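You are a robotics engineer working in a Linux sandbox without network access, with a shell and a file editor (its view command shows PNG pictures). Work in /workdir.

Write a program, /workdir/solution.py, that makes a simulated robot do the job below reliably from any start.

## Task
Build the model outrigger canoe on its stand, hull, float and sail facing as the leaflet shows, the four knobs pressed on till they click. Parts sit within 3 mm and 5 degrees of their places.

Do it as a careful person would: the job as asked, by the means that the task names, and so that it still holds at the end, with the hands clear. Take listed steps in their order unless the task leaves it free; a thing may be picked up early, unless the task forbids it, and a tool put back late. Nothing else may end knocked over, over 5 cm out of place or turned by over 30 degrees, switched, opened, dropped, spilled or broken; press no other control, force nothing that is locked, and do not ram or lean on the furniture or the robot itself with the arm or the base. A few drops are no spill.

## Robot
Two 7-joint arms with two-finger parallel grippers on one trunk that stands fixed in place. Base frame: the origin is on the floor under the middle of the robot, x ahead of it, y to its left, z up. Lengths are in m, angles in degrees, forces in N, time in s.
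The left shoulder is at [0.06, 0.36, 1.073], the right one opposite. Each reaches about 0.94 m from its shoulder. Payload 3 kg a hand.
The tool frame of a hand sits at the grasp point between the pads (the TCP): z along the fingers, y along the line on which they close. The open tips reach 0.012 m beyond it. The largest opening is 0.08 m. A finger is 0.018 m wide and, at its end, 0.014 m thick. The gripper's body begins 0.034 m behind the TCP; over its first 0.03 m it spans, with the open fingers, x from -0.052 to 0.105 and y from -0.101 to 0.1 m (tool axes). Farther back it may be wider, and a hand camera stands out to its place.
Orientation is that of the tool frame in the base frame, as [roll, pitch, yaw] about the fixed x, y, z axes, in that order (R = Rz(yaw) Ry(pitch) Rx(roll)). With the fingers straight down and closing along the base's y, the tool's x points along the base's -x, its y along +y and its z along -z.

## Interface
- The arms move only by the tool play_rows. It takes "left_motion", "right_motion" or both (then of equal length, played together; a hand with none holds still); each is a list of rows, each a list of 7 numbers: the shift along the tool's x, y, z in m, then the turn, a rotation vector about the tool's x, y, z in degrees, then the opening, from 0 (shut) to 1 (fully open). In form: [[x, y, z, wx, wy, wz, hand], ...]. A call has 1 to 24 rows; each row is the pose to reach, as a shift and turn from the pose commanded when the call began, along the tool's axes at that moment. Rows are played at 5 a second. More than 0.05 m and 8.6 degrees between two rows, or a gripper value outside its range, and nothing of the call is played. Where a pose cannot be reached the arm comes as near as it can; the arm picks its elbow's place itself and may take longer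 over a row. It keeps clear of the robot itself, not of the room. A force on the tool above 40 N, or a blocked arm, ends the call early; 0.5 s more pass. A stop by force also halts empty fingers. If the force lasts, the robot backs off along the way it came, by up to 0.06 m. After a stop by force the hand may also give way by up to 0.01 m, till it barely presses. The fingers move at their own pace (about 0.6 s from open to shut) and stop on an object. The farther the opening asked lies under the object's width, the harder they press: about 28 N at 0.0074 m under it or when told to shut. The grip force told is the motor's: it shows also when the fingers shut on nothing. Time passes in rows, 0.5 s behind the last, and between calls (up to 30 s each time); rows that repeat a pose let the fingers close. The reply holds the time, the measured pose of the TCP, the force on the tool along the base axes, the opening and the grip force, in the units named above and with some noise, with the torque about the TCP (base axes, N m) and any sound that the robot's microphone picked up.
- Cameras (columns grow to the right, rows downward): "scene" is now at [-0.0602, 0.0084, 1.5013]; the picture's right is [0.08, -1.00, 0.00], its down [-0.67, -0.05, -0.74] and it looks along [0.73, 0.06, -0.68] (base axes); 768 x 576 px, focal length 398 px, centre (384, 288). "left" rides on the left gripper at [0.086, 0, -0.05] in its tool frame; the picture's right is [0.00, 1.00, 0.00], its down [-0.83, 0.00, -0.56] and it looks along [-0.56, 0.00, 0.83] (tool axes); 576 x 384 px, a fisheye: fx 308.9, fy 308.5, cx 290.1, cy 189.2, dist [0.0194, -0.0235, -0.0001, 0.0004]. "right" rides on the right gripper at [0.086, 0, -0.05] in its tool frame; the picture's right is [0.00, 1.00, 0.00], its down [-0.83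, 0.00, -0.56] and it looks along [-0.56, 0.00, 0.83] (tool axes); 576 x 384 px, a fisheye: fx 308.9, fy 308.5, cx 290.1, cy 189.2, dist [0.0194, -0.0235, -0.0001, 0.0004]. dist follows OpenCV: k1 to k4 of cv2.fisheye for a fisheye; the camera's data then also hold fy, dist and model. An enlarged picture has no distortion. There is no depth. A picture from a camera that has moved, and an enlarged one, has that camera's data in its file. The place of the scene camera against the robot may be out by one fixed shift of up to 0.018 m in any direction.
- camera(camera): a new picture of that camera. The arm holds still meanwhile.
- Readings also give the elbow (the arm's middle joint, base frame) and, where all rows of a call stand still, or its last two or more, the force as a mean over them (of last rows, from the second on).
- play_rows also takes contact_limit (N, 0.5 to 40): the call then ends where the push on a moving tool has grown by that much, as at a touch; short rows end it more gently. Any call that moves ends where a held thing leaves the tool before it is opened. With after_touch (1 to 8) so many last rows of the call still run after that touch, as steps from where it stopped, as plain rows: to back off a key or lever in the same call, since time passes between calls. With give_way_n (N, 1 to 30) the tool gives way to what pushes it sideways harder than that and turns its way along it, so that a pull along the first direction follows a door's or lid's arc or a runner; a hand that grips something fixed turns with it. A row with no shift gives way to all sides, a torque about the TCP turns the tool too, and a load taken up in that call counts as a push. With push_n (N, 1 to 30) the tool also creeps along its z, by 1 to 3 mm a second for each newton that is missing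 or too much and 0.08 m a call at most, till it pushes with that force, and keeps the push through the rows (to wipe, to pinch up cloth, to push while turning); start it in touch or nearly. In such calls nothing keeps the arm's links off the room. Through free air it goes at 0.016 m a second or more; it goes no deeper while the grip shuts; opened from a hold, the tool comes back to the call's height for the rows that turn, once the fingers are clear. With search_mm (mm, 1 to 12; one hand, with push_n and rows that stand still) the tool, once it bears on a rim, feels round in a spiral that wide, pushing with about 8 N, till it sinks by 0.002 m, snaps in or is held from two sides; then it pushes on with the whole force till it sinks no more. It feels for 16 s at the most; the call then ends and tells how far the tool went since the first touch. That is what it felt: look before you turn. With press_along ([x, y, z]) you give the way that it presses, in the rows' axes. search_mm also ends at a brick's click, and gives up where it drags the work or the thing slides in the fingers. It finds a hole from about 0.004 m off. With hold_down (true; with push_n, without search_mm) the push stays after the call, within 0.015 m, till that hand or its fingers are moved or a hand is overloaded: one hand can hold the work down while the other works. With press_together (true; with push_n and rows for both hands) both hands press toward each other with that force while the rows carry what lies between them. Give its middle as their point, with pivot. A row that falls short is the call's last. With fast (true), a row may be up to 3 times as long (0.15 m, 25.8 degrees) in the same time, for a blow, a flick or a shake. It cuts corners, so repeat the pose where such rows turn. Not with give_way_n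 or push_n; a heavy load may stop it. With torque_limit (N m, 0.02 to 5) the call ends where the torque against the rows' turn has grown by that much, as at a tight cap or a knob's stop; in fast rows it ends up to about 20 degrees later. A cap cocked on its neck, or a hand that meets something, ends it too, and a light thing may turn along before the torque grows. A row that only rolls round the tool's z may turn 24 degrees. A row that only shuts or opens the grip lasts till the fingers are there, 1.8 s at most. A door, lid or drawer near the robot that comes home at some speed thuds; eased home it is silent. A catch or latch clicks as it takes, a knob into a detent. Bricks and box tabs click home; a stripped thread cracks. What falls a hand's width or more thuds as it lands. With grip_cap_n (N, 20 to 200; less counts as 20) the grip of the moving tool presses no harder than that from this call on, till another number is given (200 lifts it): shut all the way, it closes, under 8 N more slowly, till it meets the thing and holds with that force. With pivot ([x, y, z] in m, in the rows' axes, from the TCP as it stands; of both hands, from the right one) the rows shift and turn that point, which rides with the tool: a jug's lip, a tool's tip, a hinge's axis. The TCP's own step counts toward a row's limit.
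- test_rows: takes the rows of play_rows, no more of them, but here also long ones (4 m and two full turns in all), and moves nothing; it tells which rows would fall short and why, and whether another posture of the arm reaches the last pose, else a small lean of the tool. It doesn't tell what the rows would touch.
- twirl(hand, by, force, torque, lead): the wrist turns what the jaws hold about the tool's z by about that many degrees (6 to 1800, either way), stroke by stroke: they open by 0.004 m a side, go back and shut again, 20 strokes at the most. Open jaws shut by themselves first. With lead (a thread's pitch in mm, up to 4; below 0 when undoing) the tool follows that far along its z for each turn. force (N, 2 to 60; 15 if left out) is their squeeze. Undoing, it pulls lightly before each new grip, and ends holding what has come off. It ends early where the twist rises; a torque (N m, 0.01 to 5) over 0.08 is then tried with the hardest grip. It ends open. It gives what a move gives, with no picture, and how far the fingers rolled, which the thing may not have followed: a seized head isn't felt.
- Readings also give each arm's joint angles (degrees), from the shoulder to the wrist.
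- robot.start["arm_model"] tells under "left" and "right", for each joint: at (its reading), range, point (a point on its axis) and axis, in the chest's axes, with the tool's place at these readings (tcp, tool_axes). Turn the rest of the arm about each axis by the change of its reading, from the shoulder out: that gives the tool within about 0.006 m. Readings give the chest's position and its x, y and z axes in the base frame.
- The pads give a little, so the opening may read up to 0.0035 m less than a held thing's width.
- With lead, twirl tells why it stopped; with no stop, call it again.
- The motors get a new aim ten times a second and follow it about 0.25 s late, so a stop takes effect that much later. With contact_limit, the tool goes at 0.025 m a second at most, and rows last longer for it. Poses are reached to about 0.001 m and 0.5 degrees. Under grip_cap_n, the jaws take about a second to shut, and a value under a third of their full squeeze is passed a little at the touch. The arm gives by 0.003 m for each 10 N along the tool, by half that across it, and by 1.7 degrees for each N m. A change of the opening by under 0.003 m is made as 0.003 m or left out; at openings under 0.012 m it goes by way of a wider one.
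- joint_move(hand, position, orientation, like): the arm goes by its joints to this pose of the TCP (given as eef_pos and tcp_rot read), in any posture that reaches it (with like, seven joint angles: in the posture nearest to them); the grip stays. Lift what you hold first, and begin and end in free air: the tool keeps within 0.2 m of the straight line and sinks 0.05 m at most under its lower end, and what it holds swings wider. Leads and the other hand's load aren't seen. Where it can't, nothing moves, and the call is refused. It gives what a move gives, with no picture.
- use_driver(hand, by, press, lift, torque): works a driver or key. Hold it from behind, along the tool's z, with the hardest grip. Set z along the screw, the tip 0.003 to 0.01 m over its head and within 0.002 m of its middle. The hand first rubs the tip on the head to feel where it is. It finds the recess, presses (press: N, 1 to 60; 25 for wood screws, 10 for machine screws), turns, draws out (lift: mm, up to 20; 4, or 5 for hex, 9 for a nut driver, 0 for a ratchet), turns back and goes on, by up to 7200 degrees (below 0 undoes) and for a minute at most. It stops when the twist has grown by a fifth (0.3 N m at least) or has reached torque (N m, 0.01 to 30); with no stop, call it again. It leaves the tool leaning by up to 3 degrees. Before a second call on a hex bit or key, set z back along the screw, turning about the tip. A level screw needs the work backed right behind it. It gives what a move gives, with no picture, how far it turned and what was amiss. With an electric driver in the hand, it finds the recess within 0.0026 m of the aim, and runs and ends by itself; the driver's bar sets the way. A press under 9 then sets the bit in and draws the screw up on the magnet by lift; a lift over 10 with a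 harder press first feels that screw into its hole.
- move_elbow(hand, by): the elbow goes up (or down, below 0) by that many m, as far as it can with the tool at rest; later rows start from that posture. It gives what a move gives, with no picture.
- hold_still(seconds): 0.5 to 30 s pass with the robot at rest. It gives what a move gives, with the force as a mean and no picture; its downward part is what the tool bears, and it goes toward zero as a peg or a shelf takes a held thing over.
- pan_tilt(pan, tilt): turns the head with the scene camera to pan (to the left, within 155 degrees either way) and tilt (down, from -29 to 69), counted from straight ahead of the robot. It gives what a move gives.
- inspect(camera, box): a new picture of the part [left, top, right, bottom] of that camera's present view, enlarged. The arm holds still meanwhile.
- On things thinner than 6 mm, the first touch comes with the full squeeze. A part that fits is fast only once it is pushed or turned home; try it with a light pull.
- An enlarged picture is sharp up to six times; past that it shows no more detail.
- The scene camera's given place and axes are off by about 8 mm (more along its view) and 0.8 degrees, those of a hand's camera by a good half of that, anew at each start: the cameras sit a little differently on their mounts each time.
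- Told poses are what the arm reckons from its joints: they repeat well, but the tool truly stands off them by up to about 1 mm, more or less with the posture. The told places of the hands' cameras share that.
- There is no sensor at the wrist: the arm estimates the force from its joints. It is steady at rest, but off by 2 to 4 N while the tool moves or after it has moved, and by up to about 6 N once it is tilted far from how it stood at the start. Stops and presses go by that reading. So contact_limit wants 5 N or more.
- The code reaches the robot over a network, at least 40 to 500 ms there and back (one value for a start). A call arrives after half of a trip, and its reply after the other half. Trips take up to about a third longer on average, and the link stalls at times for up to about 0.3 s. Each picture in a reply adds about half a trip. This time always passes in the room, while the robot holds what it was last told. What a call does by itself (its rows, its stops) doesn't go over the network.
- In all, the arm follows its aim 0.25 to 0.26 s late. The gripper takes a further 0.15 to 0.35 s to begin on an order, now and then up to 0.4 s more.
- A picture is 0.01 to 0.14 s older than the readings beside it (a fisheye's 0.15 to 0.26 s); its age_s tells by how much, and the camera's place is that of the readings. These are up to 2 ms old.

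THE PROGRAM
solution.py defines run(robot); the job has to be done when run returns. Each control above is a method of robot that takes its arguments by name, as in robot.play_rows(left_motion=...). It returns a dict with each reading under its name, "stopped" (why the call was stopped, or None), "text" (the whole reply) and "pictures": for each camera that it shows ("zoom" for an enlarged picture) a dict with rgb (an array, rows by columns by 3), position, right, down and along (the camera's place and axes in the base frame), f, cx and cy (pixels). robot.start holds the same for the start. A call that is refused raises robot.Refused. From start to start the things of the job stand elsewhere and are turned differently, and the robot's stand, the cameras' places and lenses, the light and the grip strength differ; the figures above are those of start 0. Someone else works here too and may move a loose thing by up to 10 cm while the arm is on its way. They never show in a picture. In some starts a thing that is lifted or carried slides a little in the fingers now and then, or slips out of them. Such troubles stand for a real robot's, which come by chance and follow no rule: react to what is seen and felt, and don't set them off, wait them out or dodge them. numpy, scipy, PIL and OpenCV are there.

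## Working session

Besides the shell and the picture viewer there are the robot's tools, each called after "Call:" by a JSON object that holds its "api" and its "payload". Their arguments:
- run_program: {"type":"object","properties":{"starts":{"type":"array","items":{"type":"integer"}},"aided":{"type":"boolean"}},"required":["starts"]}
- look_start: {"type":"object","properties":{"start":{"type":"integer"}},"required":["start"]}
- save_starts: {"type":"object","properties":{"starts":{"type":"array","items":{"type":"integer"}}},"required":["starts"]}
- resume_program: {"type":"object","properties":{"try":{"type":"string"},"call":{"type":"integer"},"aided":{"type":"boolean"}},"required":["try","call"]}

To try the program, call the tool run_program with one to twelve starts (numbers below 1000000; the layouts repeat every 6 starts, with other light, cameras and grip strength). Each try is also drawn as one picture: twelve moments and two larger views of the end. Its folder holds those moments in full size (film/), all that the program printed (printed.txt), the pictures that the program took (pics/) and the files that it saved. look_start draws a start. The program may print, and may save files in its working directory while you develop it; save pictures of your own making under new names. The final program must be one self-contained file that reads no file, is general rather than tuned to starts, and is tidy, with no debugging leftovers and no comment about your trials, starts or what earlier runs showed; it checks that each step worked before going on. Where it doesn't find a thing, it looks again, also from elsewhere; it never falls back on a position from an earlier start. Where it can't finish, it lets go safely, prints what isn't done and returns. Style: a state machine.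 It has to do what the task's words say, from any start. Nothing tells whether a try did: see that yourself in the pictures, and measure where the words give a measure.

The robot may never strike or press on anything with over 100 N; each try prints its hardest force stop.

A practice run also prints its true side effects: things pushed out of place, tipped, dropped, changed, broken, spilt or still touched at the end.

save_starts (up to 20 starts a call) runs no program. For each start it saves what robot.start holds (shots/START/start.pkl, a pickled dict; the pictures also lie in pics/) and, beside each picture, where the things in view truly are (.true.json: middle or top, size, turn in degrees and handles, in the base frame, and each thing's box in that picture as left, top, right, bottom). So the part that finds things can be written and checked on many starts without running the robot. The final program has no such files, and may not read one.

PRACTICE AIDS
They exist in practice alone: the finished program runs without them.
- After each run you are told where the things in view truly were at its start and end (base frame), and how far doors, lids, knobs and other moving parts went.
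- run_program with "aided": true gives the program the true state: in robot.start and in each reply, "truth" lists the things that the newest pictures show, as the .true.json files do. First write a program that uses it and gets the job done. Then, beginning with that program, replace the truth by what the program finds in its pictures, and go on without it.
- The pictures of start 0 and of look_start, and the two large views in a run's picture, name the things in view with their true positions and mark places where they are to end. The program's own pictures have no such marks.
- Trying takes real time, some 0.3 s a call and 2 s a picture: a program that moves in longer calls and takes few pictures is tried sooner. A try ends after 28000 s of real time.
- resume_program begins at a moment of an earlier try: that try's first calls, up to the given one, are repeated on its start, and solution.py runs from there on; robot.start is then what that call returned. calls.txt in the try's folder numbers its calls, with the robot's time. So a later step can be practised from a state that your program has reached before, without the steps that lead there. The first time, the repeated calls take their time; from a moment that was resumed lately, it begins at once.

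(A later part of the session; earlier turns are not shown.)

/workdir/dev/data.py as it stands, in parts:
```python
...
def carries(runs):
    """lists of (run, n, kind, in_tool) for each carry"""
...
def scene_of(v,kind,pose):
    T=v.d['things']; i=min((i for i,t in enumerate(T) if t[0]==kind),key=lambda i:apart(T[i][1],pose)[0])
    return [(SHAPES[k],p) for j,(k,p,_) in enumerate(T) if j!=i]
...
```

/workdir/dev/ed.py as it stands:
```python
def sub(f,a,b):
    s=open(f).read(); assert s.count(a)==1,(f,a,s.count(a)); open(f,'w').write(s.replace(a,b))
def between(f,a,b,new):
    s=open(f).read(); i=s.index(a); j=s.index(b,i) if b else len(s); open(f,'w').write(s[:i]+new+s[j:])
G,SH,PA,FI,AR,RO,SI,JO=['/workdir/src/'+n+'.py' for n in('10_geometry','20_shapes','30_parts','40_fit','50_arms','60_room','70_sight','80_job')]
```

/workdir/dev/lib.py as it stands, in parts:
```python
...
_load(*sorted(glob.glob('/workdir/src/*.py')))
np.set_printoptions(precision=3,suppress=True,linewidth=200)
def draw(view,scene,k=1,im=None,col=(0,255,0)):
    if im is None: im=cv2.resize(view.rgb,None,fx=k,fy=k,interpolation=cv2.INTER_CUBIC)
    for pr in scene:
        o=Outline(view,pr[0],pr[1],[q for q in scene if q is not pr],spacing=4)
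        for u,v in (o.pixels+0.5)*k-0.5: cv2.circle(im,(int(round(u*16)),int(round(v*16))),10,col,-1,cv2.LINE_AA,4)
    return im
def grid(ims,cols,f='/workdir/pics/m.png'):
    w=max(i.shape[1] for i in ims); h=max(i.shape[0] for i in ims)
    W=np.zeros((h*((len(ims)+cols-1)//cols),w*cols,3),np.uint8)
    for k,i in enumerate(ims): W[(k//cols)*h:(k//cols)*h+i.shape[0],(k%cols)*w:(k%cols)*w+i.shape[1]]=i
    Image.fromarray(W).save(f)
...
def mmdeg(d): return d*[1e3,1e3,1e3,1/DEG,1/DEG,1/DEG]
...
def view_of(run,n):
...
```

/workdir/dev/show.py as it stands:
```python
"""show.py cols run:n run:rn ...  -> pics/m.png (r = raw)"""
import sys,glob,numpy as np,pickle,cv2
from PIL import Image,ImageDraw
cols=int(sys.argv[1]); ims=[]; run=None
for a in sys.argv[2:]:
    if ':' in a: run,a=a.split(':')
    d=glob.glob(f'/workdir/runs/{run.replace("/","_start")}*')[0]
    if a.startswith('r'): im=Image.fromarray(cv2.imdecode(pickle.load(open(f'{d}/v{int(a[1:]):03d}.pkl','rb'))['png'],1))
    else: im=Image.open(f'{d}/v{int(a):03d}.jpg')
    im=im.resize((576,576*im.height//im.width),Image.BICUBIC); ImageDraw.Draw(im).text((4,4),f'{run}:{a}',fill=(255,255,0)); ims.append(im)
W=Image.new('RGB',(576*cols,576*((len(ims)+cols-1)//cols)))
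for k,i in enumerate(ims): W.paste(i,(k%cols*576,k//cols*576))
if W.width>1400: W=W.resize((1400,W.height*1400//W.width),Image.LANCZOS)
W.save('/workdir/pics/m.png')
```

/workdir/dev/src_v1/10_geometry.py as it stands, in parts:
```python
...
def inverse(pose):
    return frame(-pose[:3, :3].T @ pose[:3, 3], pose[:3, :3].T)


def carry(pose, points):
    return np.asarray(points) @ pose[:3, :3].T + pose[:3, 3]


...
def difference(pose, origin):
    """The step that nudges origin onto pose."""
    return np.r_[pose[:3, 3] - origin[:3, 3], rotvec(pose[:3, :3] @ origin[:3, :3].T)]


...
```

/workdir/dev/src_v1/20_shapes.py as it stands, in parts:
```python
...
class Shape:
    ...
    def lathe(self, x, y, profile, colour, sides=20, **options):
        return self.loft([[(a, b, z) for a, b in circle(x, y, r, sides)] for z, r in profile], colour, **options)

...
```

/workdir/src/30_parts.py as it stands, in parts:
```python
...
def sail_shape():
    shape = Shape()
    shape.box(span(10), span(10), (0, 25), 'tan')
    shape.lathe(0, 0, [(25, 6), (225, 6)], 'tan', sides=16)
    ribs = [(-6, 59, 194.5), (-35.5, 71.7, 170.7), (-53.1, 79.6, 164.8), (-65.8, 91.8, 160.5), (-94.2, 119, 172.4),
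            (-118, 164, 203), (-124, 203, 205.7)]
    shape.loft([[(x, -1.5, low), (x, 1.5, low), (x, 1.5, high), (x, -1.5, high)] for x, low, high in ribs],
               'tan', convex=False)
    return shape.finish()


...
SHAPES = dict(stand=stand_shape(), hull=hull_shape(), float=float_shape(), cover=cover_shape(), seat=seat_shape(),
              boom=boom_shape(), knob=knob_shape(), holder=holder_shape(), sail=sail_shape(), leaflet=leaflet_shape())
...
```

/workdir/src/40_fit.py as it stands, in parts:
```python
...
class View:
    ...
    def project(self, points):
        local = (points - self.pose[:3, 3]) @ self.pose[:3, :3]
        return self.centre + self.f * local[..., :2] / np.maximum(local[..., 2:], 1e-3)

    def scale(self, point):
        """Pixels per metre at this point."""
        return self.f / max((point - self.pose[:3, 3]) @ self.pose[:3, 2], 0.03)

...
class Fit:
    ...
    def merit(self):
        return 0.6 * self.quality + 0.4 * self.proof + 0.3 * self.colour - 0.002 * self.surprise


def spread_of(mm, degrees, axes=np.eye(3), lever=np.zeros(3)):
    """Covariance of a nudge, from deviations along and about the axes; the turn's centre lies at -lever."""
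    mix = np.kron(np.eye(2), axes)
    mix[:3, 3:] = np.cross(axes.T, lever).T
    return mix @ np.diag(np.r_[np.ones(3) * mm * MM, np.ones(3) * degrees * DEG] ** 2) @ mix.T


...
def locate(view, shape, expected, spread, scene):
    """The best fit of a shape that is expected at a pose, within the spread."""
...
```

View /workdir/pics/m.png

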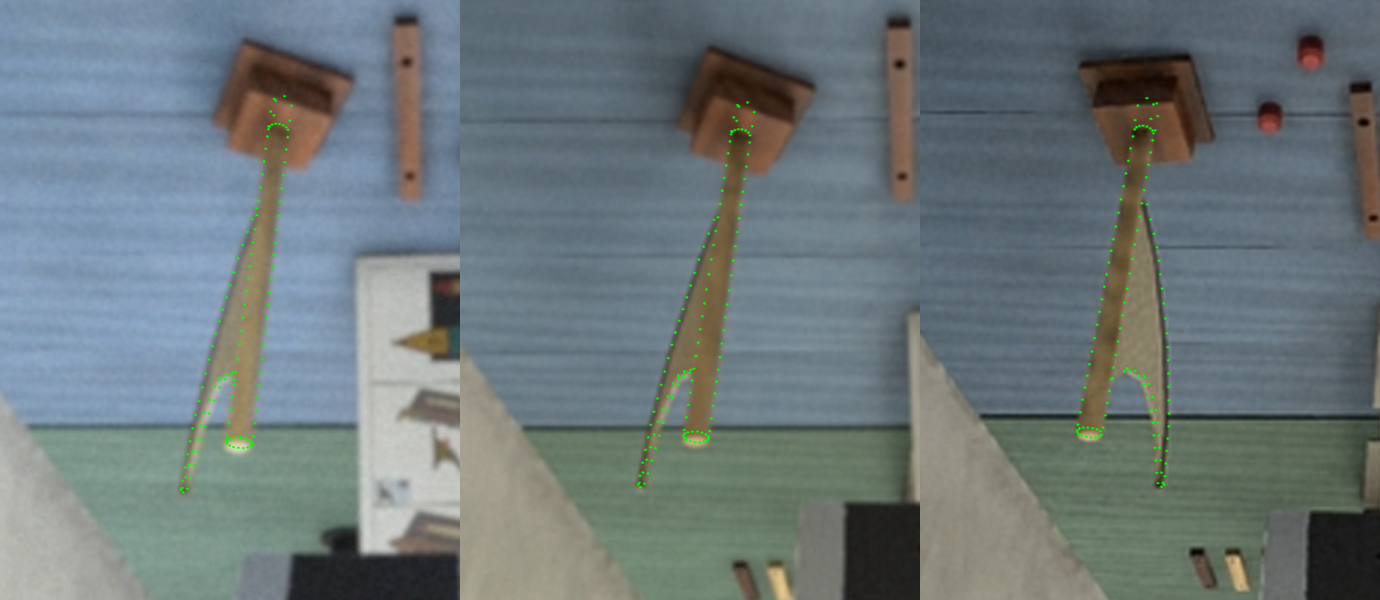

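```bash
cd /workdir; cat > /tmp/e.py <<'E'
exec(open('/workdir/dev/ed.py').read())
sub(PA,"shape.lathe(0, 0, [(25, 6), (225, 6)], 'tan', sides=16)","shape.lathe(0, 0, [(25, 5.85), (225, 5.85)], 'tan', sides=16)")
sub(PA,"""    ribs = [(-6, 59, 194.5), (-35.5, 71.7, 170.7), (-53.1, 79.6, 164.8), (-65.8, 91.8, 160.5), (-94.2, 119, 172.4),
            (-118, 164, 203), (-124, 203, 205.7)]""","""    ribs = [(-5.8, 56.5, 192), (-35.5, 69.2, 168.2), (-53.1, 77.1, 162.3), (-65.8, 89.3, 158), (-94.2, 116.5, 170),
            (-117.5, 161.5, 200.5), (-123.5, 200.5, 203.2)]""")
E
python3 /tmp/e.py
cat > dev/t_load.py <<'E'
exec(open('/workdir/dev/data.py').read())
C=carries(sorted(glob.glob('/workdir/runs/032*')))
kinds=sys.argv[1].split(',')
for c in C:
    if c[0][2] not in kinds: continue
    belief=None; row=[]
    for run,n,kind,old in c:
        v=view_of(run,n); tcp=v.d['tcp']; exp=v.d['fits'][0][2][0]
        if belief is None: belief=first=inverse(tcp)@exp
        pose=tcp@belief; sc=scene_of(v,kind,exp); lever=pose[:3,3]-tcp[:3,3]
        a=locate(v,SHAPES[kind],pose,spread_of((1,.4,1),(.6,1.5,1),tcp[:3,:3],lever),sc)
        b=locate(v,SHAPES[kind],pose,spread_of((5,.7,5),(2,10,3),tcp[:3,:3],lever),sc)
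        f=b if b.merit>a.merit+0.06 else a
        belief=inverse(tcp)@f.pose; d=mmdeg(difference(belief,first)); e=mmdeg(difference(inverse(tcp)@b.pose,inverse(tcp)@a.pose))
        row.append(f"  {n:3d} q{a.quality:.2f} p{a.proof:.2f} c{a.colour:.2f} n{a.points:3.0f} m{a.merit:.2f} wide {b.merit-a.merit:+.2f} {'W' if f is b else ' '} d {d[0]:5.1f}{d[1]:5.1f}{d[2]:5.1f} |{d[3]:5.1f}{d[4]:5.1f}{d[5]:5.1f}  w-a {e[0]:5.1f}{e[2]:5.1f}{e[4]:5.1f}")
    print(run,kind,(first[:3,3]*1e3).round()); print('\n'.join(row),flush=True)
E
python3 dev/t_load.py boom | head -90
```

```text
032_start18 boom [-0. -0. 14.]
   67 q0.91 p0.88 c0.81 n174 m1.14 wide -0.00   d   0.5 -0.1 -0.2 |  0.1  0.2 -0.1  w-a   0.0 -0.0  0.0
   68 q0.79 p0.80 c0.99 n174 m1.09 wide +0.00   d   0.6 -0.0 -0.3 | -0.0  0.1 -0.1  w-a   0.0 -0.0  0.0
   69 q0.81 p0.82 c0.99 n174 m1.11 wide +0.00   d   0.6  0.1 -0.4 | -0.1  0.1 -0.1  w-a   0.0 -0.0  0.0
   70 q0.80 p0.82 c0.98 n173 m1.10 wide +0.00   d   0.6  0.0 -0.4 | -0.1  0.2 -0.1  w-a   0.0 -0.0 -0.0
032_start18 boom [-61.   0.  13.]
   74 q0.91 p0.92 c0.98 n116 m1.20 wide +0.00   d  -0.5  0.2 -0.1 | -0.1 -0.2 -0.2  w-a  -0.2  0.1 -0.0
   75 q0.85 p0.86 c1.00 n104 m1.15 wide +0.00   d   0.1  0.2 -0.4 | -0.2 -0.2 -0.1  w-a   0.4 -0.1  0.1
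   76 q0.86 p0.86 c0.99 n 88 m1.16 wide +0.00   d   0.2  0.2 -0.5 | -0.3 -0.2 -0.1  w-a   0.1 -0.0  0.0
   77 q0.84 p0.83 c1.00 n 83 m1.14 wide +0.00   d  -0.3  0.1 -0.3 | -0.3 -0.4 -0.1  w-a  -0.3  0.1 -0.1
032_start19 boom [11.  0. 13.]
   94 q0.92 p0.92 c0.97 n186 m1.21 wide -0.01   d  -0.1  0.1  1.0 | -0.0 -0.1  0.2  w-a  -0.0  0.0 -0.0
   95 q0.87 p0.87 c0.96 n180 m1.16 wide +0.00   d   0.1  0.0  0.6 | -0.1  0.1  0.2  w-a   0.0 -0.0  0.0
   96 q0.88 p0.88 c0.94 n180 m1.16 wide +0.00   d   0.2 -0.0  0.5 | -0.0  0.2  0.1  w-a   0.0 -0.0  0.0
   97 q0.88 p0.88 c0.98 n179 m1.17 wide -0.00   d   0.1 -0.0  0.5 | -0.0  0.3  0.1  w-a  -0.0 -0.0  0.0
032_start19 boom [60.  0. 14.]
  101 q0.91 p0.86 c0.95 n251 m1.17 wide -0.00   d   0.1 -0.1  1.2 | -0.1 -0.4 -0.0  w-a  -0.0  0.0 -0.0
  102 q0.80 p0.79 c0.89 n245 m1.07 wide +0.00   d  -0.1  0.1  1.2 | -0.2 -0.3 -0.0  w-a  -0.0  0.0  0.0
  103 q0.78 p0.78 c0.89 n249 m1.05 wide +0.01   d  -0.1  0.1  1.2 | -0.3 -0.3 -0.1  w-a   0.0  0.0 -0.0
  104 q0.77 p0.75 c0.87 n250 m1.02 wide +0.00   d  -0.1  0.1  1.2 | -0.4 -0.4 -0.2  w-a  -0.0 -0.1  0.1
  105 q0.85 p0.77 c0.92 n254 m1.08 wide -0.02   d   1.8  0.1 -0.7 | -0.3  0.3  0.1  w-a  -1.9  1.1  0.2
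  106 q0.85 p0.76 c0.90 n254 m1.08 wide -0.00   d   1.9  0.1 -0.7 | -0.3  0.3  0.0  w-a   0.0  0.0 -0.0
  107 q0.84 p0.75 c0.92 n254 m1.08 wide +0.00   d   1.8  0.1 -0.6 | -0.4  0.3 -0.0  w-a   0.0  0.0 -0.0
  108 q0.85 p0.75 c0.92 n256 m1.08 wide +0.01   d   2.0  0.1 -0.9 | -0.3  0.4 -0.0  w-a   0.0  0.0 -0.0
  109 q0.86 p0.77 c0.92 n256 m1.10 wide -0.00   d   2.3  0.1 -1.1 | -0.2  0.3  0.1  w-a  -0.1  0.0  0.0
  110 q0.86 p0.76 c0.93 n256 m1.10 wide -0.00   d   2.4  0.0 -1.1 | -0.2  0.3  0.0  w-a   0.1 -0.0 -0.0
  111 q0.85 p0.72 c0.93 n257 m1.08 wide +0.00   d   2.3  0.1 -1.1 | -0.2  0.5  0.1  w-a  -0.0 -0.0  0.0
  112 q0.85 p0.77 c0.92 n257 m1.09 wide -0.00   d   2.5  0.0 -1.3 | -0.1  0.5  0.1  w-a  -0.0  0.0 -0.0
  113 q0.79 p0.86 c0.94 n258 m1.08 wide +0.00   d   0.3  0.2  0.3 | -0.2  0.5  0.1  w-a   2.1 -1.5  0.1
  114 q0.80 p0.84 c0.92 n259 m1.09 wide +0.00   d   0.2  0.2  0.1 | -0.3  0.6  0.1  w-a   0.0  0.0 -0.0
  115 q0.82 p0.87 c0.92 n267 m1.12 wide +0.01   d   0.2  0.2 -0.8 | -0.4  1.6  0.1  w-a  -0.0 -0.1  0.1
  116 q0.80 p0.84 c0.92 n270 m1.09 wide +0.00   d   0.2  0.3 -0.8 | -0.5  1.7  0.1  w-a   0.1 -0.0 -0.0
  117 q0.83 p0.86 c0.94 n271 m1.12 wide +0.00   d   0.2  0.3 -0.9 | -0.6  1.7  0.2  w-a   0.0  0.0 -0.0
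  118 q0.82 p0.87 c0.92 n280 m1.11 wide +0.01   d   0.3  0.3 -1.8 | -0.6  2.8  0.1  w-a  -0.0 -0.1  0.1
  119 q0.82 p0.84 c0.89 n281 m1.10 wide +0.00   d   0.2  0.3 -1.9 | -0.7  2.9  0.1  w-a  -0.0 -0.0  0.0
  120 q0.84 p0.86 c0.89 n283 m1.12 wide -0.00   d   0.2  0.3 -2.0 | -0.8  3.0  0.1  w-a   0.0  0.0 -0.1
  121 q0.84 p0.88 c0.90 n300 m1.13 wide +0.01   d   0.3  0.3 -3.3 | -0.8  4.3  0.1  w-a  -0.0 -0.1  0.1
  122 q0.83 p0.85 c0.92 n296 m1.11 wide +0.01   d   0.3  0.3 -3.3 | -0.9  4.4  0.1  w-a  -0.0 -0.0  0.0
  123 q0.85 p0.86 c0.88 n302 m1.12 wide +0.00   d   0.3  0.3 -3.3 | -0.9  4.4  0.1  w-a   0.0  0.0 -0.0
  124 q0.88 p0.90 c0.90 n304 m1.16 wide -0.00   d   0.3  0.3 -3.6 | -1.0  4.6  0.1  w-a   0.0  0.0 -0.0
  125 q0.85 p0.84 c0.87 n305 m1.11 wide +0.00   d   0.2  0.3 -3.5 | -1.1  4.6  0.1  w-a   0.0 -0.0  0.0
  126 q0.87 p0.86 c0.92 n307 m1.14 wide -0.00   d   0.2  0.3 -3.6 | -1.1  4.6  0.1  w-a   0.0 -0.0  0.0
  127 q0.85 p0.87 c0.90 n308 m1.13 wide -0.00   d   0.3  0.3 -3.7 | -1.2  4.8  0.1  w-a   0.0 -0.0 -0.0
  128 q0.97 p0.94 c1.00 n307 m1.25 wide +0.00   d   0.3  0.3 -3.6 | -1.1  5.1  0.2  w-a  -0.0 -0.0  0.0
032_start19 boom [-47.   0.  14.]
  134 q0.89 p0.90 c0.97 n112 m1.19 wide +0.00   d  -0.8 -0.2  0.4 |  0.2 -0.2  0.2  w-a  -0.3  0.1 -0.1
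  135 q0.87 p0.88 c0.99 n 92 m1.17 wide +0.00   d  -0.9 -0.2 -0.8 |  0.2 -1.4  0.2  w-a   0.0 -0.0 -0.0
  136 q0.86 p0.89 c0.97 n 86 m1.16 wide -0.01   d  -0.5 -0.2 -0.0 |  0.2 -0.2  0.1  w-a  -0.5 -0.7 -1.0
  137 q0.90 p0.90 c0.99 n 84 m1.19 wide +0.00   d  -0.5 -0.2  0.1 |  0.2 -0.2  0.1  w-a  -0.0  0.0 -0.0
032_start21 boom [-12.   0.  13.]
   70 q0.90 p0.89 c0.93 n159 m1.17 wide -0.00   d   0.4  0.0  1.1 |  0.0 -0.5 -0.3  w-a  -0.0  0.1 -0.0
   71 q0.83 p0.85 c0.84 n137 m1.09 wide +0.00   d   0.4  0.0  0.9 | -0.0 -0.5 -0.2  w-a  -0.0 -0.0  0.0
   72 q0.85 p0.85 c0.81 n133 m1.09 wide -0.00   d   0.5  0.0  0.9 | -0.1 -0.4 -0.2  w-a   0.0 -0.0  0.0
   73 q0.85 p0.85 c0.82 n133 m1.10 wide +0.00   d   0.6  0.0  0.8 | -0.1 -0.4 -0.1  w-a  -0.0  0.0 -0.0
032_start21 boom [-47.   0.  20.]
   77 q0.95 p0.95 c0.99 n117 m1.24 wide +0.01   d  -0.0 -0.3  1.3 |  0.0 -0.2  0.3  w-a  -0.3  0.2 -0.1
   78 q0.90 p0.90 c0.82 n 89 m1.14 wide +0.01   d   0.3 -0.2  1.1 |  0.0 -0.2  0.2  w-a   0.2 -0.1  0.0
   79 q0.93 p0.94 c0.82 n 77 m1.18 wide +0.00   d   0.1 -0.2  1.2 |  0.0 -0.2  0.2  w-a  -0.2  0.1 -0.0
   80 q0.91 p0.92 c0.88 n 74 m1.18 wide -0.00   d  -0.2 -0.2  1.3 |  0.1 -0.3  0.2  w-a  -0.1  0.1 -0.0
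032_start22 boom [-1. -0. 14.]
    9 q0.90 p0.90 c0.96 n168 m1.18 wide +0.01   d   1.4  0.0 -0.1 | -0.0 -0.3 -0.1  w-a   0.1 -0.1  0.0
   10 q0.92 p0.91 c0.99 n167 m1.21 wide +0.00   d   1.6  0.1 -0.3 | -0.1 -0.2 -0.1  w-a   0.0 -0.0  0.0
032_start23 boom [-0.  0. 13.]
   65 q0.92 p0.91 c0.74 n166 m1.14 wide -0.01   d  -0.3  0.0  0.1 |  0.1  0.2  0.2  w-a  -0.0  0.0 -0.0
   66 q0.86 p0.88 c0.98 n140 m1.16 wide -0.00   d  -0.2 -0.0 -0.0 |  0.1  0.0  0.1  w-a   0.0 -0.0  0.0
   67 q0.86 p0.87 c0.99 n137 m1.16 wide +0.00   d  -0.4  0.0 -0.0 |  0.0  0.1  0.1  w-a  -0.0  0.0 -0.0
   68 q0.86 p0.85 c0.96 n138 m1.15 wide -0.00   d   0.0  0.0 -0.3 | -0.0  0.3  0.1  w-a   0.0 -0.0  0.0
032_start23 boom [-11.   0.  16.]
   72 q0.89 p0.91 c0.96 n140 m1.19 wide +0.00   d  -0.5  0.0  0.9 | -0.0 -0.4 -0.0  w-a  -0.1  0.1 -0.0
   73 q0.87 p0.87 c0.99 n108 m1.16 wide +0.00   d  -0.1  0.0  0.4 | -0.0 -0.2 -0.0  w-a   0.1 -0.1  0.0
   74 q0.84 p0.85 c0.98 n109 m1.14 wide -0.00   d  -0.1  0.0  0.4 | -0.0 -0.2 -0.0  w-a  -0.0  0.0 -0.0
   75 q0.86 p0.87 c0.99 n108 m1.16 wide -0.00   d  -0.0  0.0  0.4 | -0.1 -0.1 -0.0  w-a   0.0 -0.0  0.0
```

```bash
cd /workdir; awk '/view 101 /,/view 108 /' runs/032_start19/log.txt | cut -c1-170; python3 dev/show.py 3 032/19:102 104 105 r105 113 115
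```

```text
c379 view 101 right f=240
   fit boom q 0.93 c 0.86 n 253 d [-0.1   0.09 -0.91 -0.05 -0.06  0.09] sd 0.17 at [ 805.5 -150.2  758.6] -177.9 [-0.1 -0.1]
== bring stern boom (call 379, 93s cpu)
c380 571.0 play_rows r 12  [ 651.6 -115.6  899.9] yaw -179 F [ 0.1 -0.9 -1.1] w 13.3 g 36 j3 10 j7 -155 ey -0.30 
c381 574.1 play_rows r 12  [563.  104.2 877.2] yaw -180 F [ 0.  -0.7 -1. ] w 13.3 g 36 j3 13 j7 -132 ey -0.21 
c382 575.1 play_rows r 2  [561.5 105.3 858.2] yaw 180 F [-0.6 -0.9 -0.5] w 13.3 g 36 j3 13 j7 -132 ey -0.21 
c383 view 102 right f=240
   fit boom q 0.78 c 0.92 n 243 d [ 3.76 -0.06  0.11  0.04 -0.96  0.16] sd 0.19 at [624.7 105.2 842. ] -180.0 [ 0.5 -0.3]
   fit hull q 0.87 c 0.68 n 149 d [ 0.03 -0.44 -0.53  0.27  0.38 -0.24] sd 0.22 at [670.4  46.2 755.5] -90.1 [ 0.4 -0.3]
   fit float q 0.78 c 0.73 n 125 d [ 0.92 -0.82 -0.22  0.06  0.33 -0.14] sd 0.23 at [575.1  46.2 755.8] -89.9 [ 0.3 -0.1]
== align stern boom (call 383, 95s cpu)
c384 577.4 play_rows r 3  [560.2 104.3 840.2] yaw 180 F [-1.1 -0.8 -1.1] w 13.3 g 36 j3 13 j7 -132 ey -0.20 
c385 view 103 right f=240
   fit boom q 0.76 c 0.92 n 246 d [ 1.87 -0.04 -0.25 -0.11  0.14  0.01] sd 0.50 at [625.3 104.2 823.7] -179.9 [ 0.6 -0.2]
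   fit hull q 0.89 c 0.39 n 139 d [ 0.57 -0.24 -0.56 -0.09 -0.14  0.16] sd 0.34 at [671.   46.  755.4] -89.9 [-0.1  0.1]
   fit float q 0.74 c 0.82 n 137 d [ 0.37 -0.16 -0.21  0.16  0.12  0.01] sd 0.22 at [575.5  46.1 755.8] -89.8 [ 0.1 -0.2]
c386 579.1 play_rows r 1  [558.  104.2 841.5] yaw 180 F [-0.4 -0.4 -2.3] w 13.3 g 36 j3 12 j7 -131 ey -0.20 
c387 view 104 right f=240
   fit boom q 0.79 c 0.95 n 246 d [ 1.1   0.01  0.09 -0.04  0.12 -0.06] sd 0.51 at [624.3 104.  825.8] -180.0 [0.1 0.3]
   fit hull q 0.88 c 0.38 n 142 d [-0.1  -0.   -0.59 -0.13 -0.2  -0.07] sd 0.34 at [670.9  46.  755.4] -90.0 [-0.2  0.1]
   fit float q 0.70 c 0.82 n 137 d [-0.2   0.02 -0.51  0.07  0.18 -0.01] sd 0.22 at [575.3  46.1 755.5] -89.9 [ 0.2 -0.1]
c388 581.9 play_rows r 6  [556.6 104.2 837.9] yaw 180 F [-0.4 -0.6  0.2] w 13.3 g 36 j3 12 j7 -131 ey -0.20 
== enter stern boom (call 388, 96s cpu)
c389 583.4 play_rows r 4  [557.  104.9 834.3] yaw 180 F [-1.   0.   5.4] w 13.3 g 36 j3 12 j7 -131 ey -0.20 
c390 view 105 right f=240
   fit boom q 0.81 c 0.95 n 255 d [ 0.57 -0.16  0.99 -0.03 -0.46 -0.12] sd 0.50 at [624.  104.5 819.8] 179.9 [-0.5  0.2]
   fit hull q 0.89 c 0.43 n 129 d [-0.2  -0.56 -0.46  0.46  0.34  0.01] sd 0.80 at [670.7  45.4 755.5] -90.0 [ 0.3 -0.5]
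   fit float q 0.64 c 0.73 n 138 d [-0.38 -0.54  2.03 -1.31  1.64 -0.17] sd 0.35 at [574.9  45.6 758. ] -90.0 [1.6 1.3]
c391 585.5 play_rows r 3  [557.  104.6 842.1] yaw 180 F [-0.8 -0.7 -1.4] w 13.3 g 36 j3 12 j7 -131 ey -0.20 
c392 view 106 right f=240
   fit boom q 0.81 c 0.93 n 258 d [ 0.42  0.02  0.2  -0.04  0.13 -0.02] sd 0.50 at [624.3 104.1 827.2] 179.8 [0.1 0.3]
   fit hull q 0.92 c 0.39 n 150 d [ 0.2   0.52 -0.68 -0.31 -0.1  -0.01] sd 0.19 at [670.9  45.9 755.3] -90.0 [-0.1  0.3]
   fit float q 0.74 c 0.72 n 138 d [ 0.31  0.69 -0.5   0.09  0.23  0.12] sd 0.23 at [575.2  46.3 755.5] -89.9 [ 0.2 -0.1]
== align stern boom (call 392, 98s cpu)
c393 587.3 play_rows r 1  [555.7 104.5 840.2] yaw 180 F [-0.4  0.  -0.9] w 13.3 g 36 j3 12 j7 -131 ey -0.20 
c394 view 107 right f=240
   fit boom q 0.80 c 0.95 n 259 d [ 1.92 -0.03 -0.23 -0.1  -0.15  0.01] sd 0.49 at [624.9 104.1 825.1] 179.9 [-0.   0.4]
   fit hull q 0.87 c 0.39 n 201 d [ 0.77  0.22 -0.76 -0.27 -0.61  0.05] sd 0.19 at [671.7  46.1 755.2] -89.9 [-0.6  0.3]
   fit float q 0.73 c 0.77 n 136 d [ 0.36  0.04 -0.61  0.11  0.19  0.06] sd 0.22 at [575.6  46.3 755.4] -89.8 [ 0.2 -0.1]
c395 590.1 play_rows r 6  [554.2 104.1 837. ] yaw 180 F [ 0.  -1.  -0.6] w 13.3 g 36 j3 13 j7 -131 ey -0.20 
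c396 591.9 play_rows r 6  [554.1 104.6 836.5] yaw 180 F [-0.3 -0.2 -0.5] w 13.3 g 36 j3 13 j7 -130 ey -0.20 
== enter stern boom (call 396, 98s cpu)
c397 593.4 play_rows r 4  [554.8 105.8 834.2] yaw 180 F [-1.5  0.9  5.6] w 13.3 g 36 j3 12 j7 -130 ey -0.20 
c398 view 108 right f=240
```

View /workdir/pics/m.png

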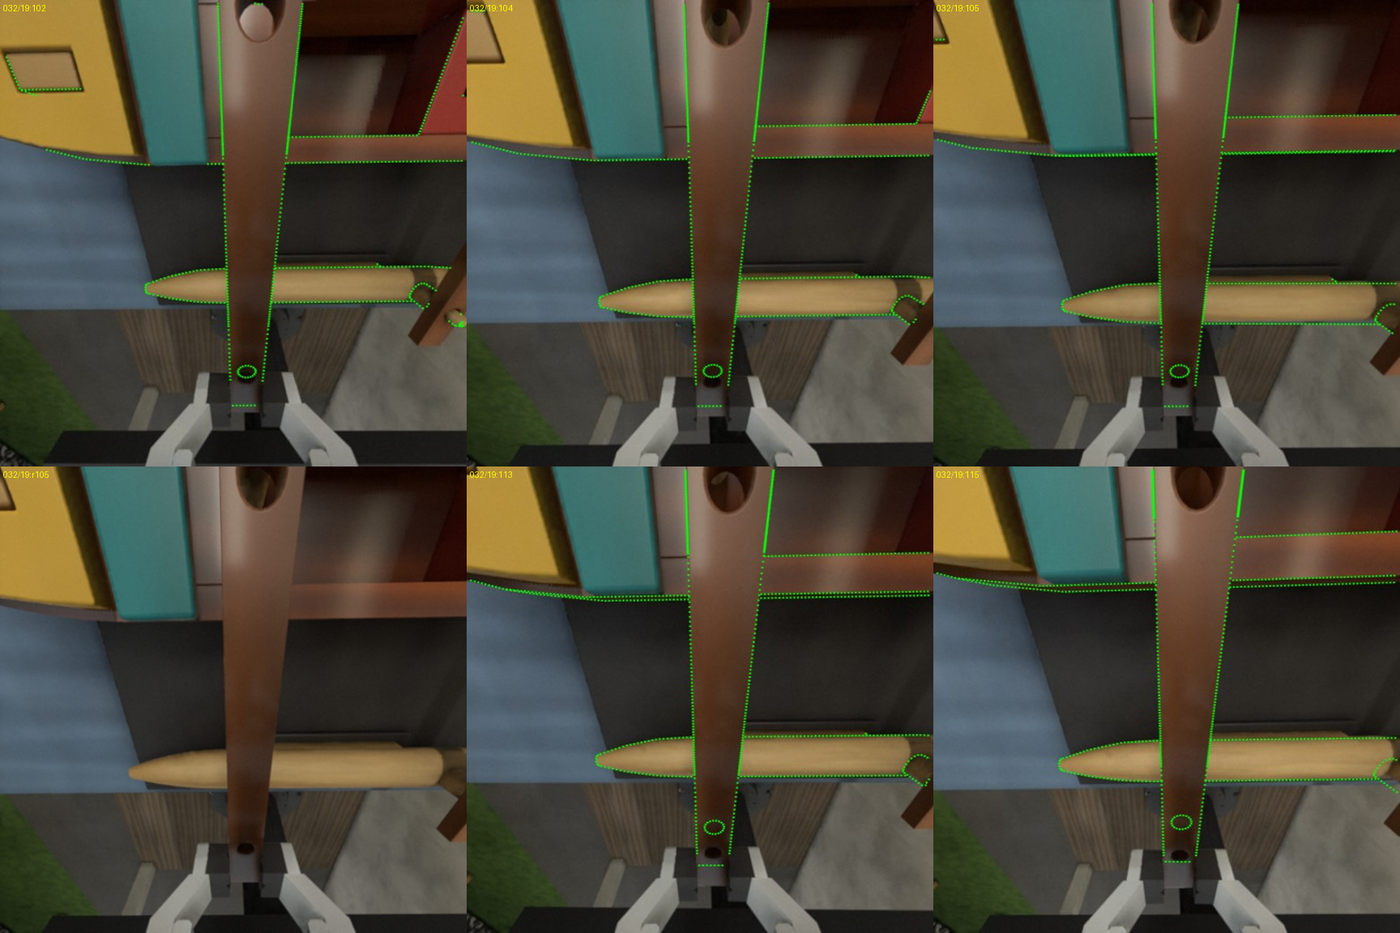

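```bash
cd /workdir; sed -i 's/0.3 \* self.colour - 0.002 \* self.surprise/0.3 * self.colour - 0.005 * self.surprise/' src/40_fit.py
cat > dev/t_load.py <<'E'
exec(open('/workdir/dev/data.py').read())
C=carries(sorted(sum((glob.glob(f'/workdir/runs/{r}*') for r in sys.argv[2:]),[])))
kinds=sys.argv[1].split(',')
for c in C:
    if c[0][2] not in kinds: continue
    belief=None; D=[]; Q=[]; W=[]
    for run,n,kind,old in c:
        v=view_of(run,n); tcp=v.d['tcp']; exp=v.d['fits'][0][2][0]
        if belief is None: belief=first=inverse(tcp)@exp
        pose=tcp@belief; sc=scene_of(v,kind,exp); lever=pose[:3,3]-tcp[:3,3]
        a=locate(v,SHAPES[kind],pose,spread_of((1,.4,1),(.6,1.5,1),tcp[:3,:3],lever),sc)
        b=locate(v,SHAPES[kind],pose,spread_of((5,.7,5),(2,10,3),tcp[:3,:3],lever),sc)
        f=b if b.merit>a.merit+0.06 else a
        if f is b: W.append(n)
        belief=inverse(tcp)@f.pose; D.append(mmdeg(difference(belief,first))); Q.append((f.quality,f.proof,f.colour,f.points,a.merit-b.merit))
    D=np.array(D); print(run[4:],c[0][1],len(c),kind,'d0',D[0].round(1),'ptp',np.ptp(D,axis=0).round(1),'min',np.min(Q,0).round(2),W or '',flush=True)
E
sed -i 's/np.set_printoptions(precision=3,suppress=True,linewidth=200)/np.set_printoptions(precision=3,suppress=True,linewidth=200,floatmode="maxprec")/' dev/lib.py
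(python3 dev/t_load.py hull,float,cover,sail 032 > /tmp/a.txt &  python3 dev/t_load.py seat,knob 032 > /tmp/b.txt; wait); sort -k4,4 -s /tmp/a.txt /tmp/b.txt | tr -s ' '
```

```text
start18 29 4 cover d0 [-1.7 0.1 1.4 0. -0.7 0. ] ptp [0.2 0. 0.2 0.1 0.3 0. ] min [ 0.78 0.8 1. 236. -0.01] 
start18 36 10 cover d0 [ 1.4 0. 1.1 0. -0.1 -0. ] ptp [0. 0. 0.1 0.2 0.2 0.1] min [ 0.86 0.82 0.98 271. -0.02] 
start19 33 11 cover d0 [-0.4 -0. 0.7 0.1 0.1 -0. ] ptp [0.1 0.1 0.1 0.1 0.3 0.1] min [ 0.79 0.79 0.98 251. -0. ] 
start19 47 4 cover d0 [-0.9 -0. 0.9 0.1 -0.4 0. ] ptp [0.1 0. 0.1 0.1 0.3 0.1] min [ 0.77 0.78 0.99 245. -0. ] 
start21 40 4 cover d0 [ 0.3 0.2 0.5 -0.4 0.1 -0. ] ptp [0.2 0.1 0.1 0.3 0.2 0.1] min [ 0.8 0.82 0.83 247. -0. ] 
start21 47 4 cover d0 [-0.3 -0.1 0.6 0.2 -0.3 0. ] ptp [0.1 0. 0.4 0.2 0.6 0.1] min [ 0.82 0.8 0.79 245. -0. ] 
start23 28 4 cover d0 [ 0.1 0. 0.6 -0.1 -0.3 -0. ] ptp [0.1 0. 0. 0.1 0.1 0. ] min [ 0.87 0.83 0.99 261. -0. ] 
start23 35 5 cover d0 [-1.3 -0.1 0.7 0.2 0.3 -0. ] ptp [0.1 0.1 0.1 0.3 0.1 0.1] min [ 0.87 0.84 0.99 252. -0.02] 
start18 21 5 float d0 [ 0.7 0.2 1.4 -0.3 0. -0.3] ptp [0.3 0. 1.9 0.6 0.7 0.1] min [ 0.65 0.53 0.92 299.78 -0.02] 
start19 26 4 float d0 [-0.1 -0.1 0.6 0.2 -0.1 0.1] ptp [0.2 0.2 1. 0.2 0.9 0.1] min [ 0.79 0.77 0.91 302.9 -0. ] 
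start21 33 4 float d0 [ 0.7 -0.1 0.8 0.2 -0. 0.1] ptp [0.1 0. 0.7 0.1 0.6 0.1] min [ 0.86 0.87 0.58 275.96 -0.01] 
start22 26 4 float d0 [ 1.5 0.2 1. -0.4 -0.4 0. ] ptp [0.1 0.1 0.8 0.1 0.5 0.1] min [ 0.78 0.78 0.88 310.43 -0.02] 
start22 35 4 float d0 [ 0.2 0. 0.1 -0.1 -0.5 0.1] ptp [1. 0.2 1.5 0.2 3.4 0.1] min [ 0.81 0.81 0.84 304.18 -0.04] 
start23 21 4 float d0 [ 0.8 0.3 -0. -0.3 -0.6 -0.1] ptp [0.2 0. 0.4 0. 0.6 0. ] min [ 0.8 0.75 0.92 302.27 -0.01] 
start18 9 1 hull d0 [-1.1 -0. -0.7 0.1 -0. -0.1] ptp [0. 0. 0. 0. 0. 0.] min [ 0.81 0.79 0.49 684.88 -0.01] 
start18 15 3 hull d0 [ 0.2 0.1 -0. -0.1 -0. 0.2] ptp [0. 0. 0. 0. 0. 0.] min [ 0.8 0.79 0.43 558.67 0. ] 
start19 14 1 hull d0 [ 0.5 0. 0.8 0.1 -0.3 0. ] ptp [0. 0. 0. 0. 0. 0.] min [ 0.87 0.87 0.44 530.78 -0.01] 
start19 20 3 hull d0 [ 0. 0. 0. -0.1 0. 0. ] ptp [0. 0. 0. 0. 0. 0.] min [ 0.87 0.86 0.47 554.21 -0. ] 
start21 9 1 hull d0 [ 0.5 -0.3 0.4 0.5 0.1 -0.1] ptp [0. 0. 0. 0. 0. 0.] min [ 0.86 0.85 0.46 524.13 -0. ] 
start21 15 15 hull d0 [ 0. 0.1 0. -0.1 -0. 0.2] ptp [0.2 0.1 0.1 0.1 0.3 0. ] min [ 0.84 0.84 0.47 554.81 -0.01] 
start22 14 1 hull d0 [ 0.7 -0.4 0. 0.4 -0.1 0.2] ptp [0. 0. 0. 0. 0. 0.] min [ 0.85 0.84 0.46 530.07 -0.01] 
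start22 20 3 hull d0 [ 0. 0.1 -0. -0. -0.1 -0.2] ptp [0. 0. 0.1 0. 0. 0. ] min [ 0.84 0.82 0.42 569.67 -0. ] 
start23 9 1 hull d0 [ 0.3 -0.1 -0.2 0.2 0.1 0. ] ptp [0. 0. 0. 0. 0. 0.] min [ 0.86 0.86 0.43 480.44 0. ] 
start23 15 3 hull d0 [-0. 0.1 -0. -0.1 -0.1 0. ] ptp [0. 0. 0. 0. 0. 0.] min [ 0.85 0.85 0.45 523.72 -0. ] 
start18 81 4 knob d0 [ 1. -0. 0.6 -0.1 0.4 -0. ] ptp [0.6 0.2 0.3 0.4 0.7 0. ] min [ 0.8 0.8 0.99 33.34 -0.01] 
start18 89 4 knob d0 [ 0.9 -0. 0.2 -0.1 0.5 -0. ] ptp [0.8 0.1 0.5 0.2 1. 0. ] min [ 0.8 0.81 0.99 32.38 -0.02] 
start18 97 5 knob d0 [ 0.2 -0. 0.4 -0. 0.2 -0. ] ptp [1.5 0.2 1. 0.3 0.7 0.1] min [ 0.72 0.72 0.99 33.37 -0.05] 
start18 106 5 knob d0 [ 1.7 -0. -0.3 0. 0.1 -0. ] ptp [1.1 0.2 0.5 0.1 1.5 0.1] min [ 0.69 0.68 0.87 30.48 -0.01] 
start19 9 2 knob d0 [-0.4 -0.1 0.4 0.1 0.1 -0. ] ptp [0.2 0. 0.3 0.1 0.6 0. ] min [ 0.91 0.92 0.94 32.67 -0.01] 
start19 141 4 knob d0 [-0.2 -0.1 0.7 0. 0.2 -0. ] ptp [0.8 0.1 0.5 0.2 0.5 0. ] min [ 0.86 0.87 0.94 30.25 -0.02] 
start19 149 5 knob d0 [ 0.1 -0.1 0.8 0. 0.2 -0. ] ptp [0.8 0.1 0.5 0.1 0.5 0. ] min [ 0.87 0.87 1. 29.25 -0.02] 
start19 158 4 knob d0 [ 0.4 -0. 0.8 -0. 0.5 -0. ] ptp [0.5 0.2 0.2 0.3 1.3 0. ] min [ 0.82 0.81 0.82 31.65 -0.04] 
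start19 166 5 knob d0 [ 0.7 -0.1 -0.6 0.1 -0. 0.1] ptp [0.4 0.2 0.4 0.5 0.9 0.5] min [ 0.68 0.7 0.88 39.6 -0.02] 
start21 84 4 knob d0 [ 1.1 -0.1 1.3 -0.1 0.3 0. ] ptp [0.6 0.2 0.3 0.1 0.4 0. ] min [ 0.87 0.87 0.91 30.59 -0.02] 
start21 97 4 knob d0 [ 0.7 -0.2 1.7 0.1 0.4 -0. ] ptp [1.4 0.1 1. 0.1 0.6 0. ] min [ 0.87 0.87 0.8 28.68 -0.03] 
start23 79 4 knob d0 [-0. -0. 0.6 -0. 0.5 0. ] ptp [0.5 0. 0.4 0.1 0.1 0. ] min [ 0.88 0.88 0.97 29.2 -0.01] 
start23 87 4 knob d0 [-0.5 -0.1 -0.4 0.1 0.6 -0. ] ptp [0.4 0.1 0.3 0.1 0.7 0. ] min [ 0.85 0.86 0.96 29.13 -0.02] 
start23 95 4 knob d0 [-0.2 0. 0.5 0. 0.3 0. ] ptp [0.9 0.1 0.6 0.2 0.1 0. ] min [ 0.79 0.79 0.92 28.68 -0.01] 
start23 103 5 knob d0 [-0.4 -0. -0.4 0. 0.6 -0. ] ptp [1.2 0.1 0.3 0.1 1.2 0. ] min [ 0.8 0.8 0.94 28.92 -0.01] 
start18 115 2 sail d0 [ 0.3 -0.4 -0.2 0.1 0.1 -1.7] ptp [2.5 0.5 8.7 0.1 0.8 0.6] min [ 0.62 0.58 0.99 207.93 -0.07] [116]
start19 175 3 sail d0 [ 0.1 -0.6 -0.9 0.2 -0. 0.7] ptp [0.9 0.4 1. 0.1 0.2 1.6] min [ 0.72 0.62 0.95 172.66 -0.04] 
start23 112 3 sail d0 [-0.5 0.2 -0.4 -0. -0.4 1.2] ptp [0.8 0.2 1.3 0. 0.4 1.5] min [ 0.66 0.65 0.97 166.54 -0.04] 
start18 49 6 seat d0 [-1.3 -0. 1.5 0.1 -0.7 -0.1] ptp [2.4 0.1 1.6 0.4 5.1 0.4] min [ 0.69 0.78 0.98 85. -0.08] [52, 53]
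start18 58 6 seat d0 [ 0.8 0.1 1.3 -0.2 1.9 0.3] ptp [1.6 0.2 0.8 0.1 5.1 0.3] min [ 0.73 0.77 0.99 85. -0.06] 
start19 54 11 seat d0 [-0.7 -0. 0.9 -0.1 1.5 0.2] ptp [1. 0.1 0.8 0.1 2.3 0.3] min [ 0.58 0.65 0.97 89. -0.06] 
start19 68 23 seat d0 [-2.3 -0.1 1.3 0.5 -1.9 -0. ] ptp [1. 0.4 0.5 0.6 0.9 1.4] min [ 0.65 0.7 0.88 85. -0.06] [68]
start21 54 4 seat d0 [-1.2 0. 0.9 -0.2 1. -0. ] ptp [3.1 0.2 1.8 0.5 5.8 0.6] min [ 0.76 0.81 0.7 72. -0.17] [57]
start21 61 6 seat d0 [-2.2 -0. 1. -0.1 -0.9 0.3] ptp [3.5 0.1 2. 0.2 5.5 0.6] min [ 0.74 0.79 0.48 69. -0.13] [66]
start23 43 11 seat d0 [-1.1 0. 0.7 -0. -0.3 0. ] ptp [1.2 0.1 0.6 0.2 3.2 0.3] min [ 0.65 0.74 0.99 97. -0.04] 
start23 57 5 seat d0 [-1.4 0. 1. -0.2 -0.4 0.3] ptp [0.4 0.1 0.4 0.2 1. 0.5] min [ 0.64 0.73 0.94 100. -0.02] 
```

```bash
cd /workdir; cat > /tmp/t2.py <<'E'
exec(open('/workdir/dev/data.py').read())
ims=[]
for run,n in (('032_start21',54),('032_start21',57),('032_start19',68),('032_start19',72),('032_start23',45),('032_start18',52)):
    v=view_of(run,n); tcp=v.d['tcp']; p=v.d['fits'][0][1]; sc=scene_of(v,'seat',p)
    nominal=inverse(tcp)@p; print(run,n,(nominal[:3,3]*1e3).round(1),Rotation.from_matrix(nominal[:3,:3]).as_euler('xyz',degrees=True).round(1),v.f)
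    k=4; im=draw(v,[(SHAPES['seat'],p)],k); c=(v.project(carry(p,SHAPES['seat'].middle))*k).astype(int); r=int(v.scale(p[:3,3])*0.036*k)
    im=im[max(0,c[1]-r*2//3):c[1]+r*2//3,max(0,c[0]-r):c[0]+r]; ims.append(cv2.resize(im,(660,440)))
grid(ims,2)
E
python3 /tmp/t2.py
```

```text
032_start21 54 [-1.1  0.1 24.9] [-179.8   -1.5 -179.9] 330.20624999999995
032_start21 57 [-1.9  0.3 25.6] [-179.4    1.3  179.9] 267.8
032_start19 68 [-2.2 -0.1 25.1] [-179.7   -1.9   -0.2] 317.1114583333333
032_start19 72 [-1.9 -0.4 25.2] [-179.2   -1.8    0.8] 267.2
032_start23 45 [-1.2  0.  25.1] [-180.     1.8  180. ] 266.6
032_start18 52 [-2.4 -0.1 26.6] [-179.8   -1.8   -0.1] 266.8
```

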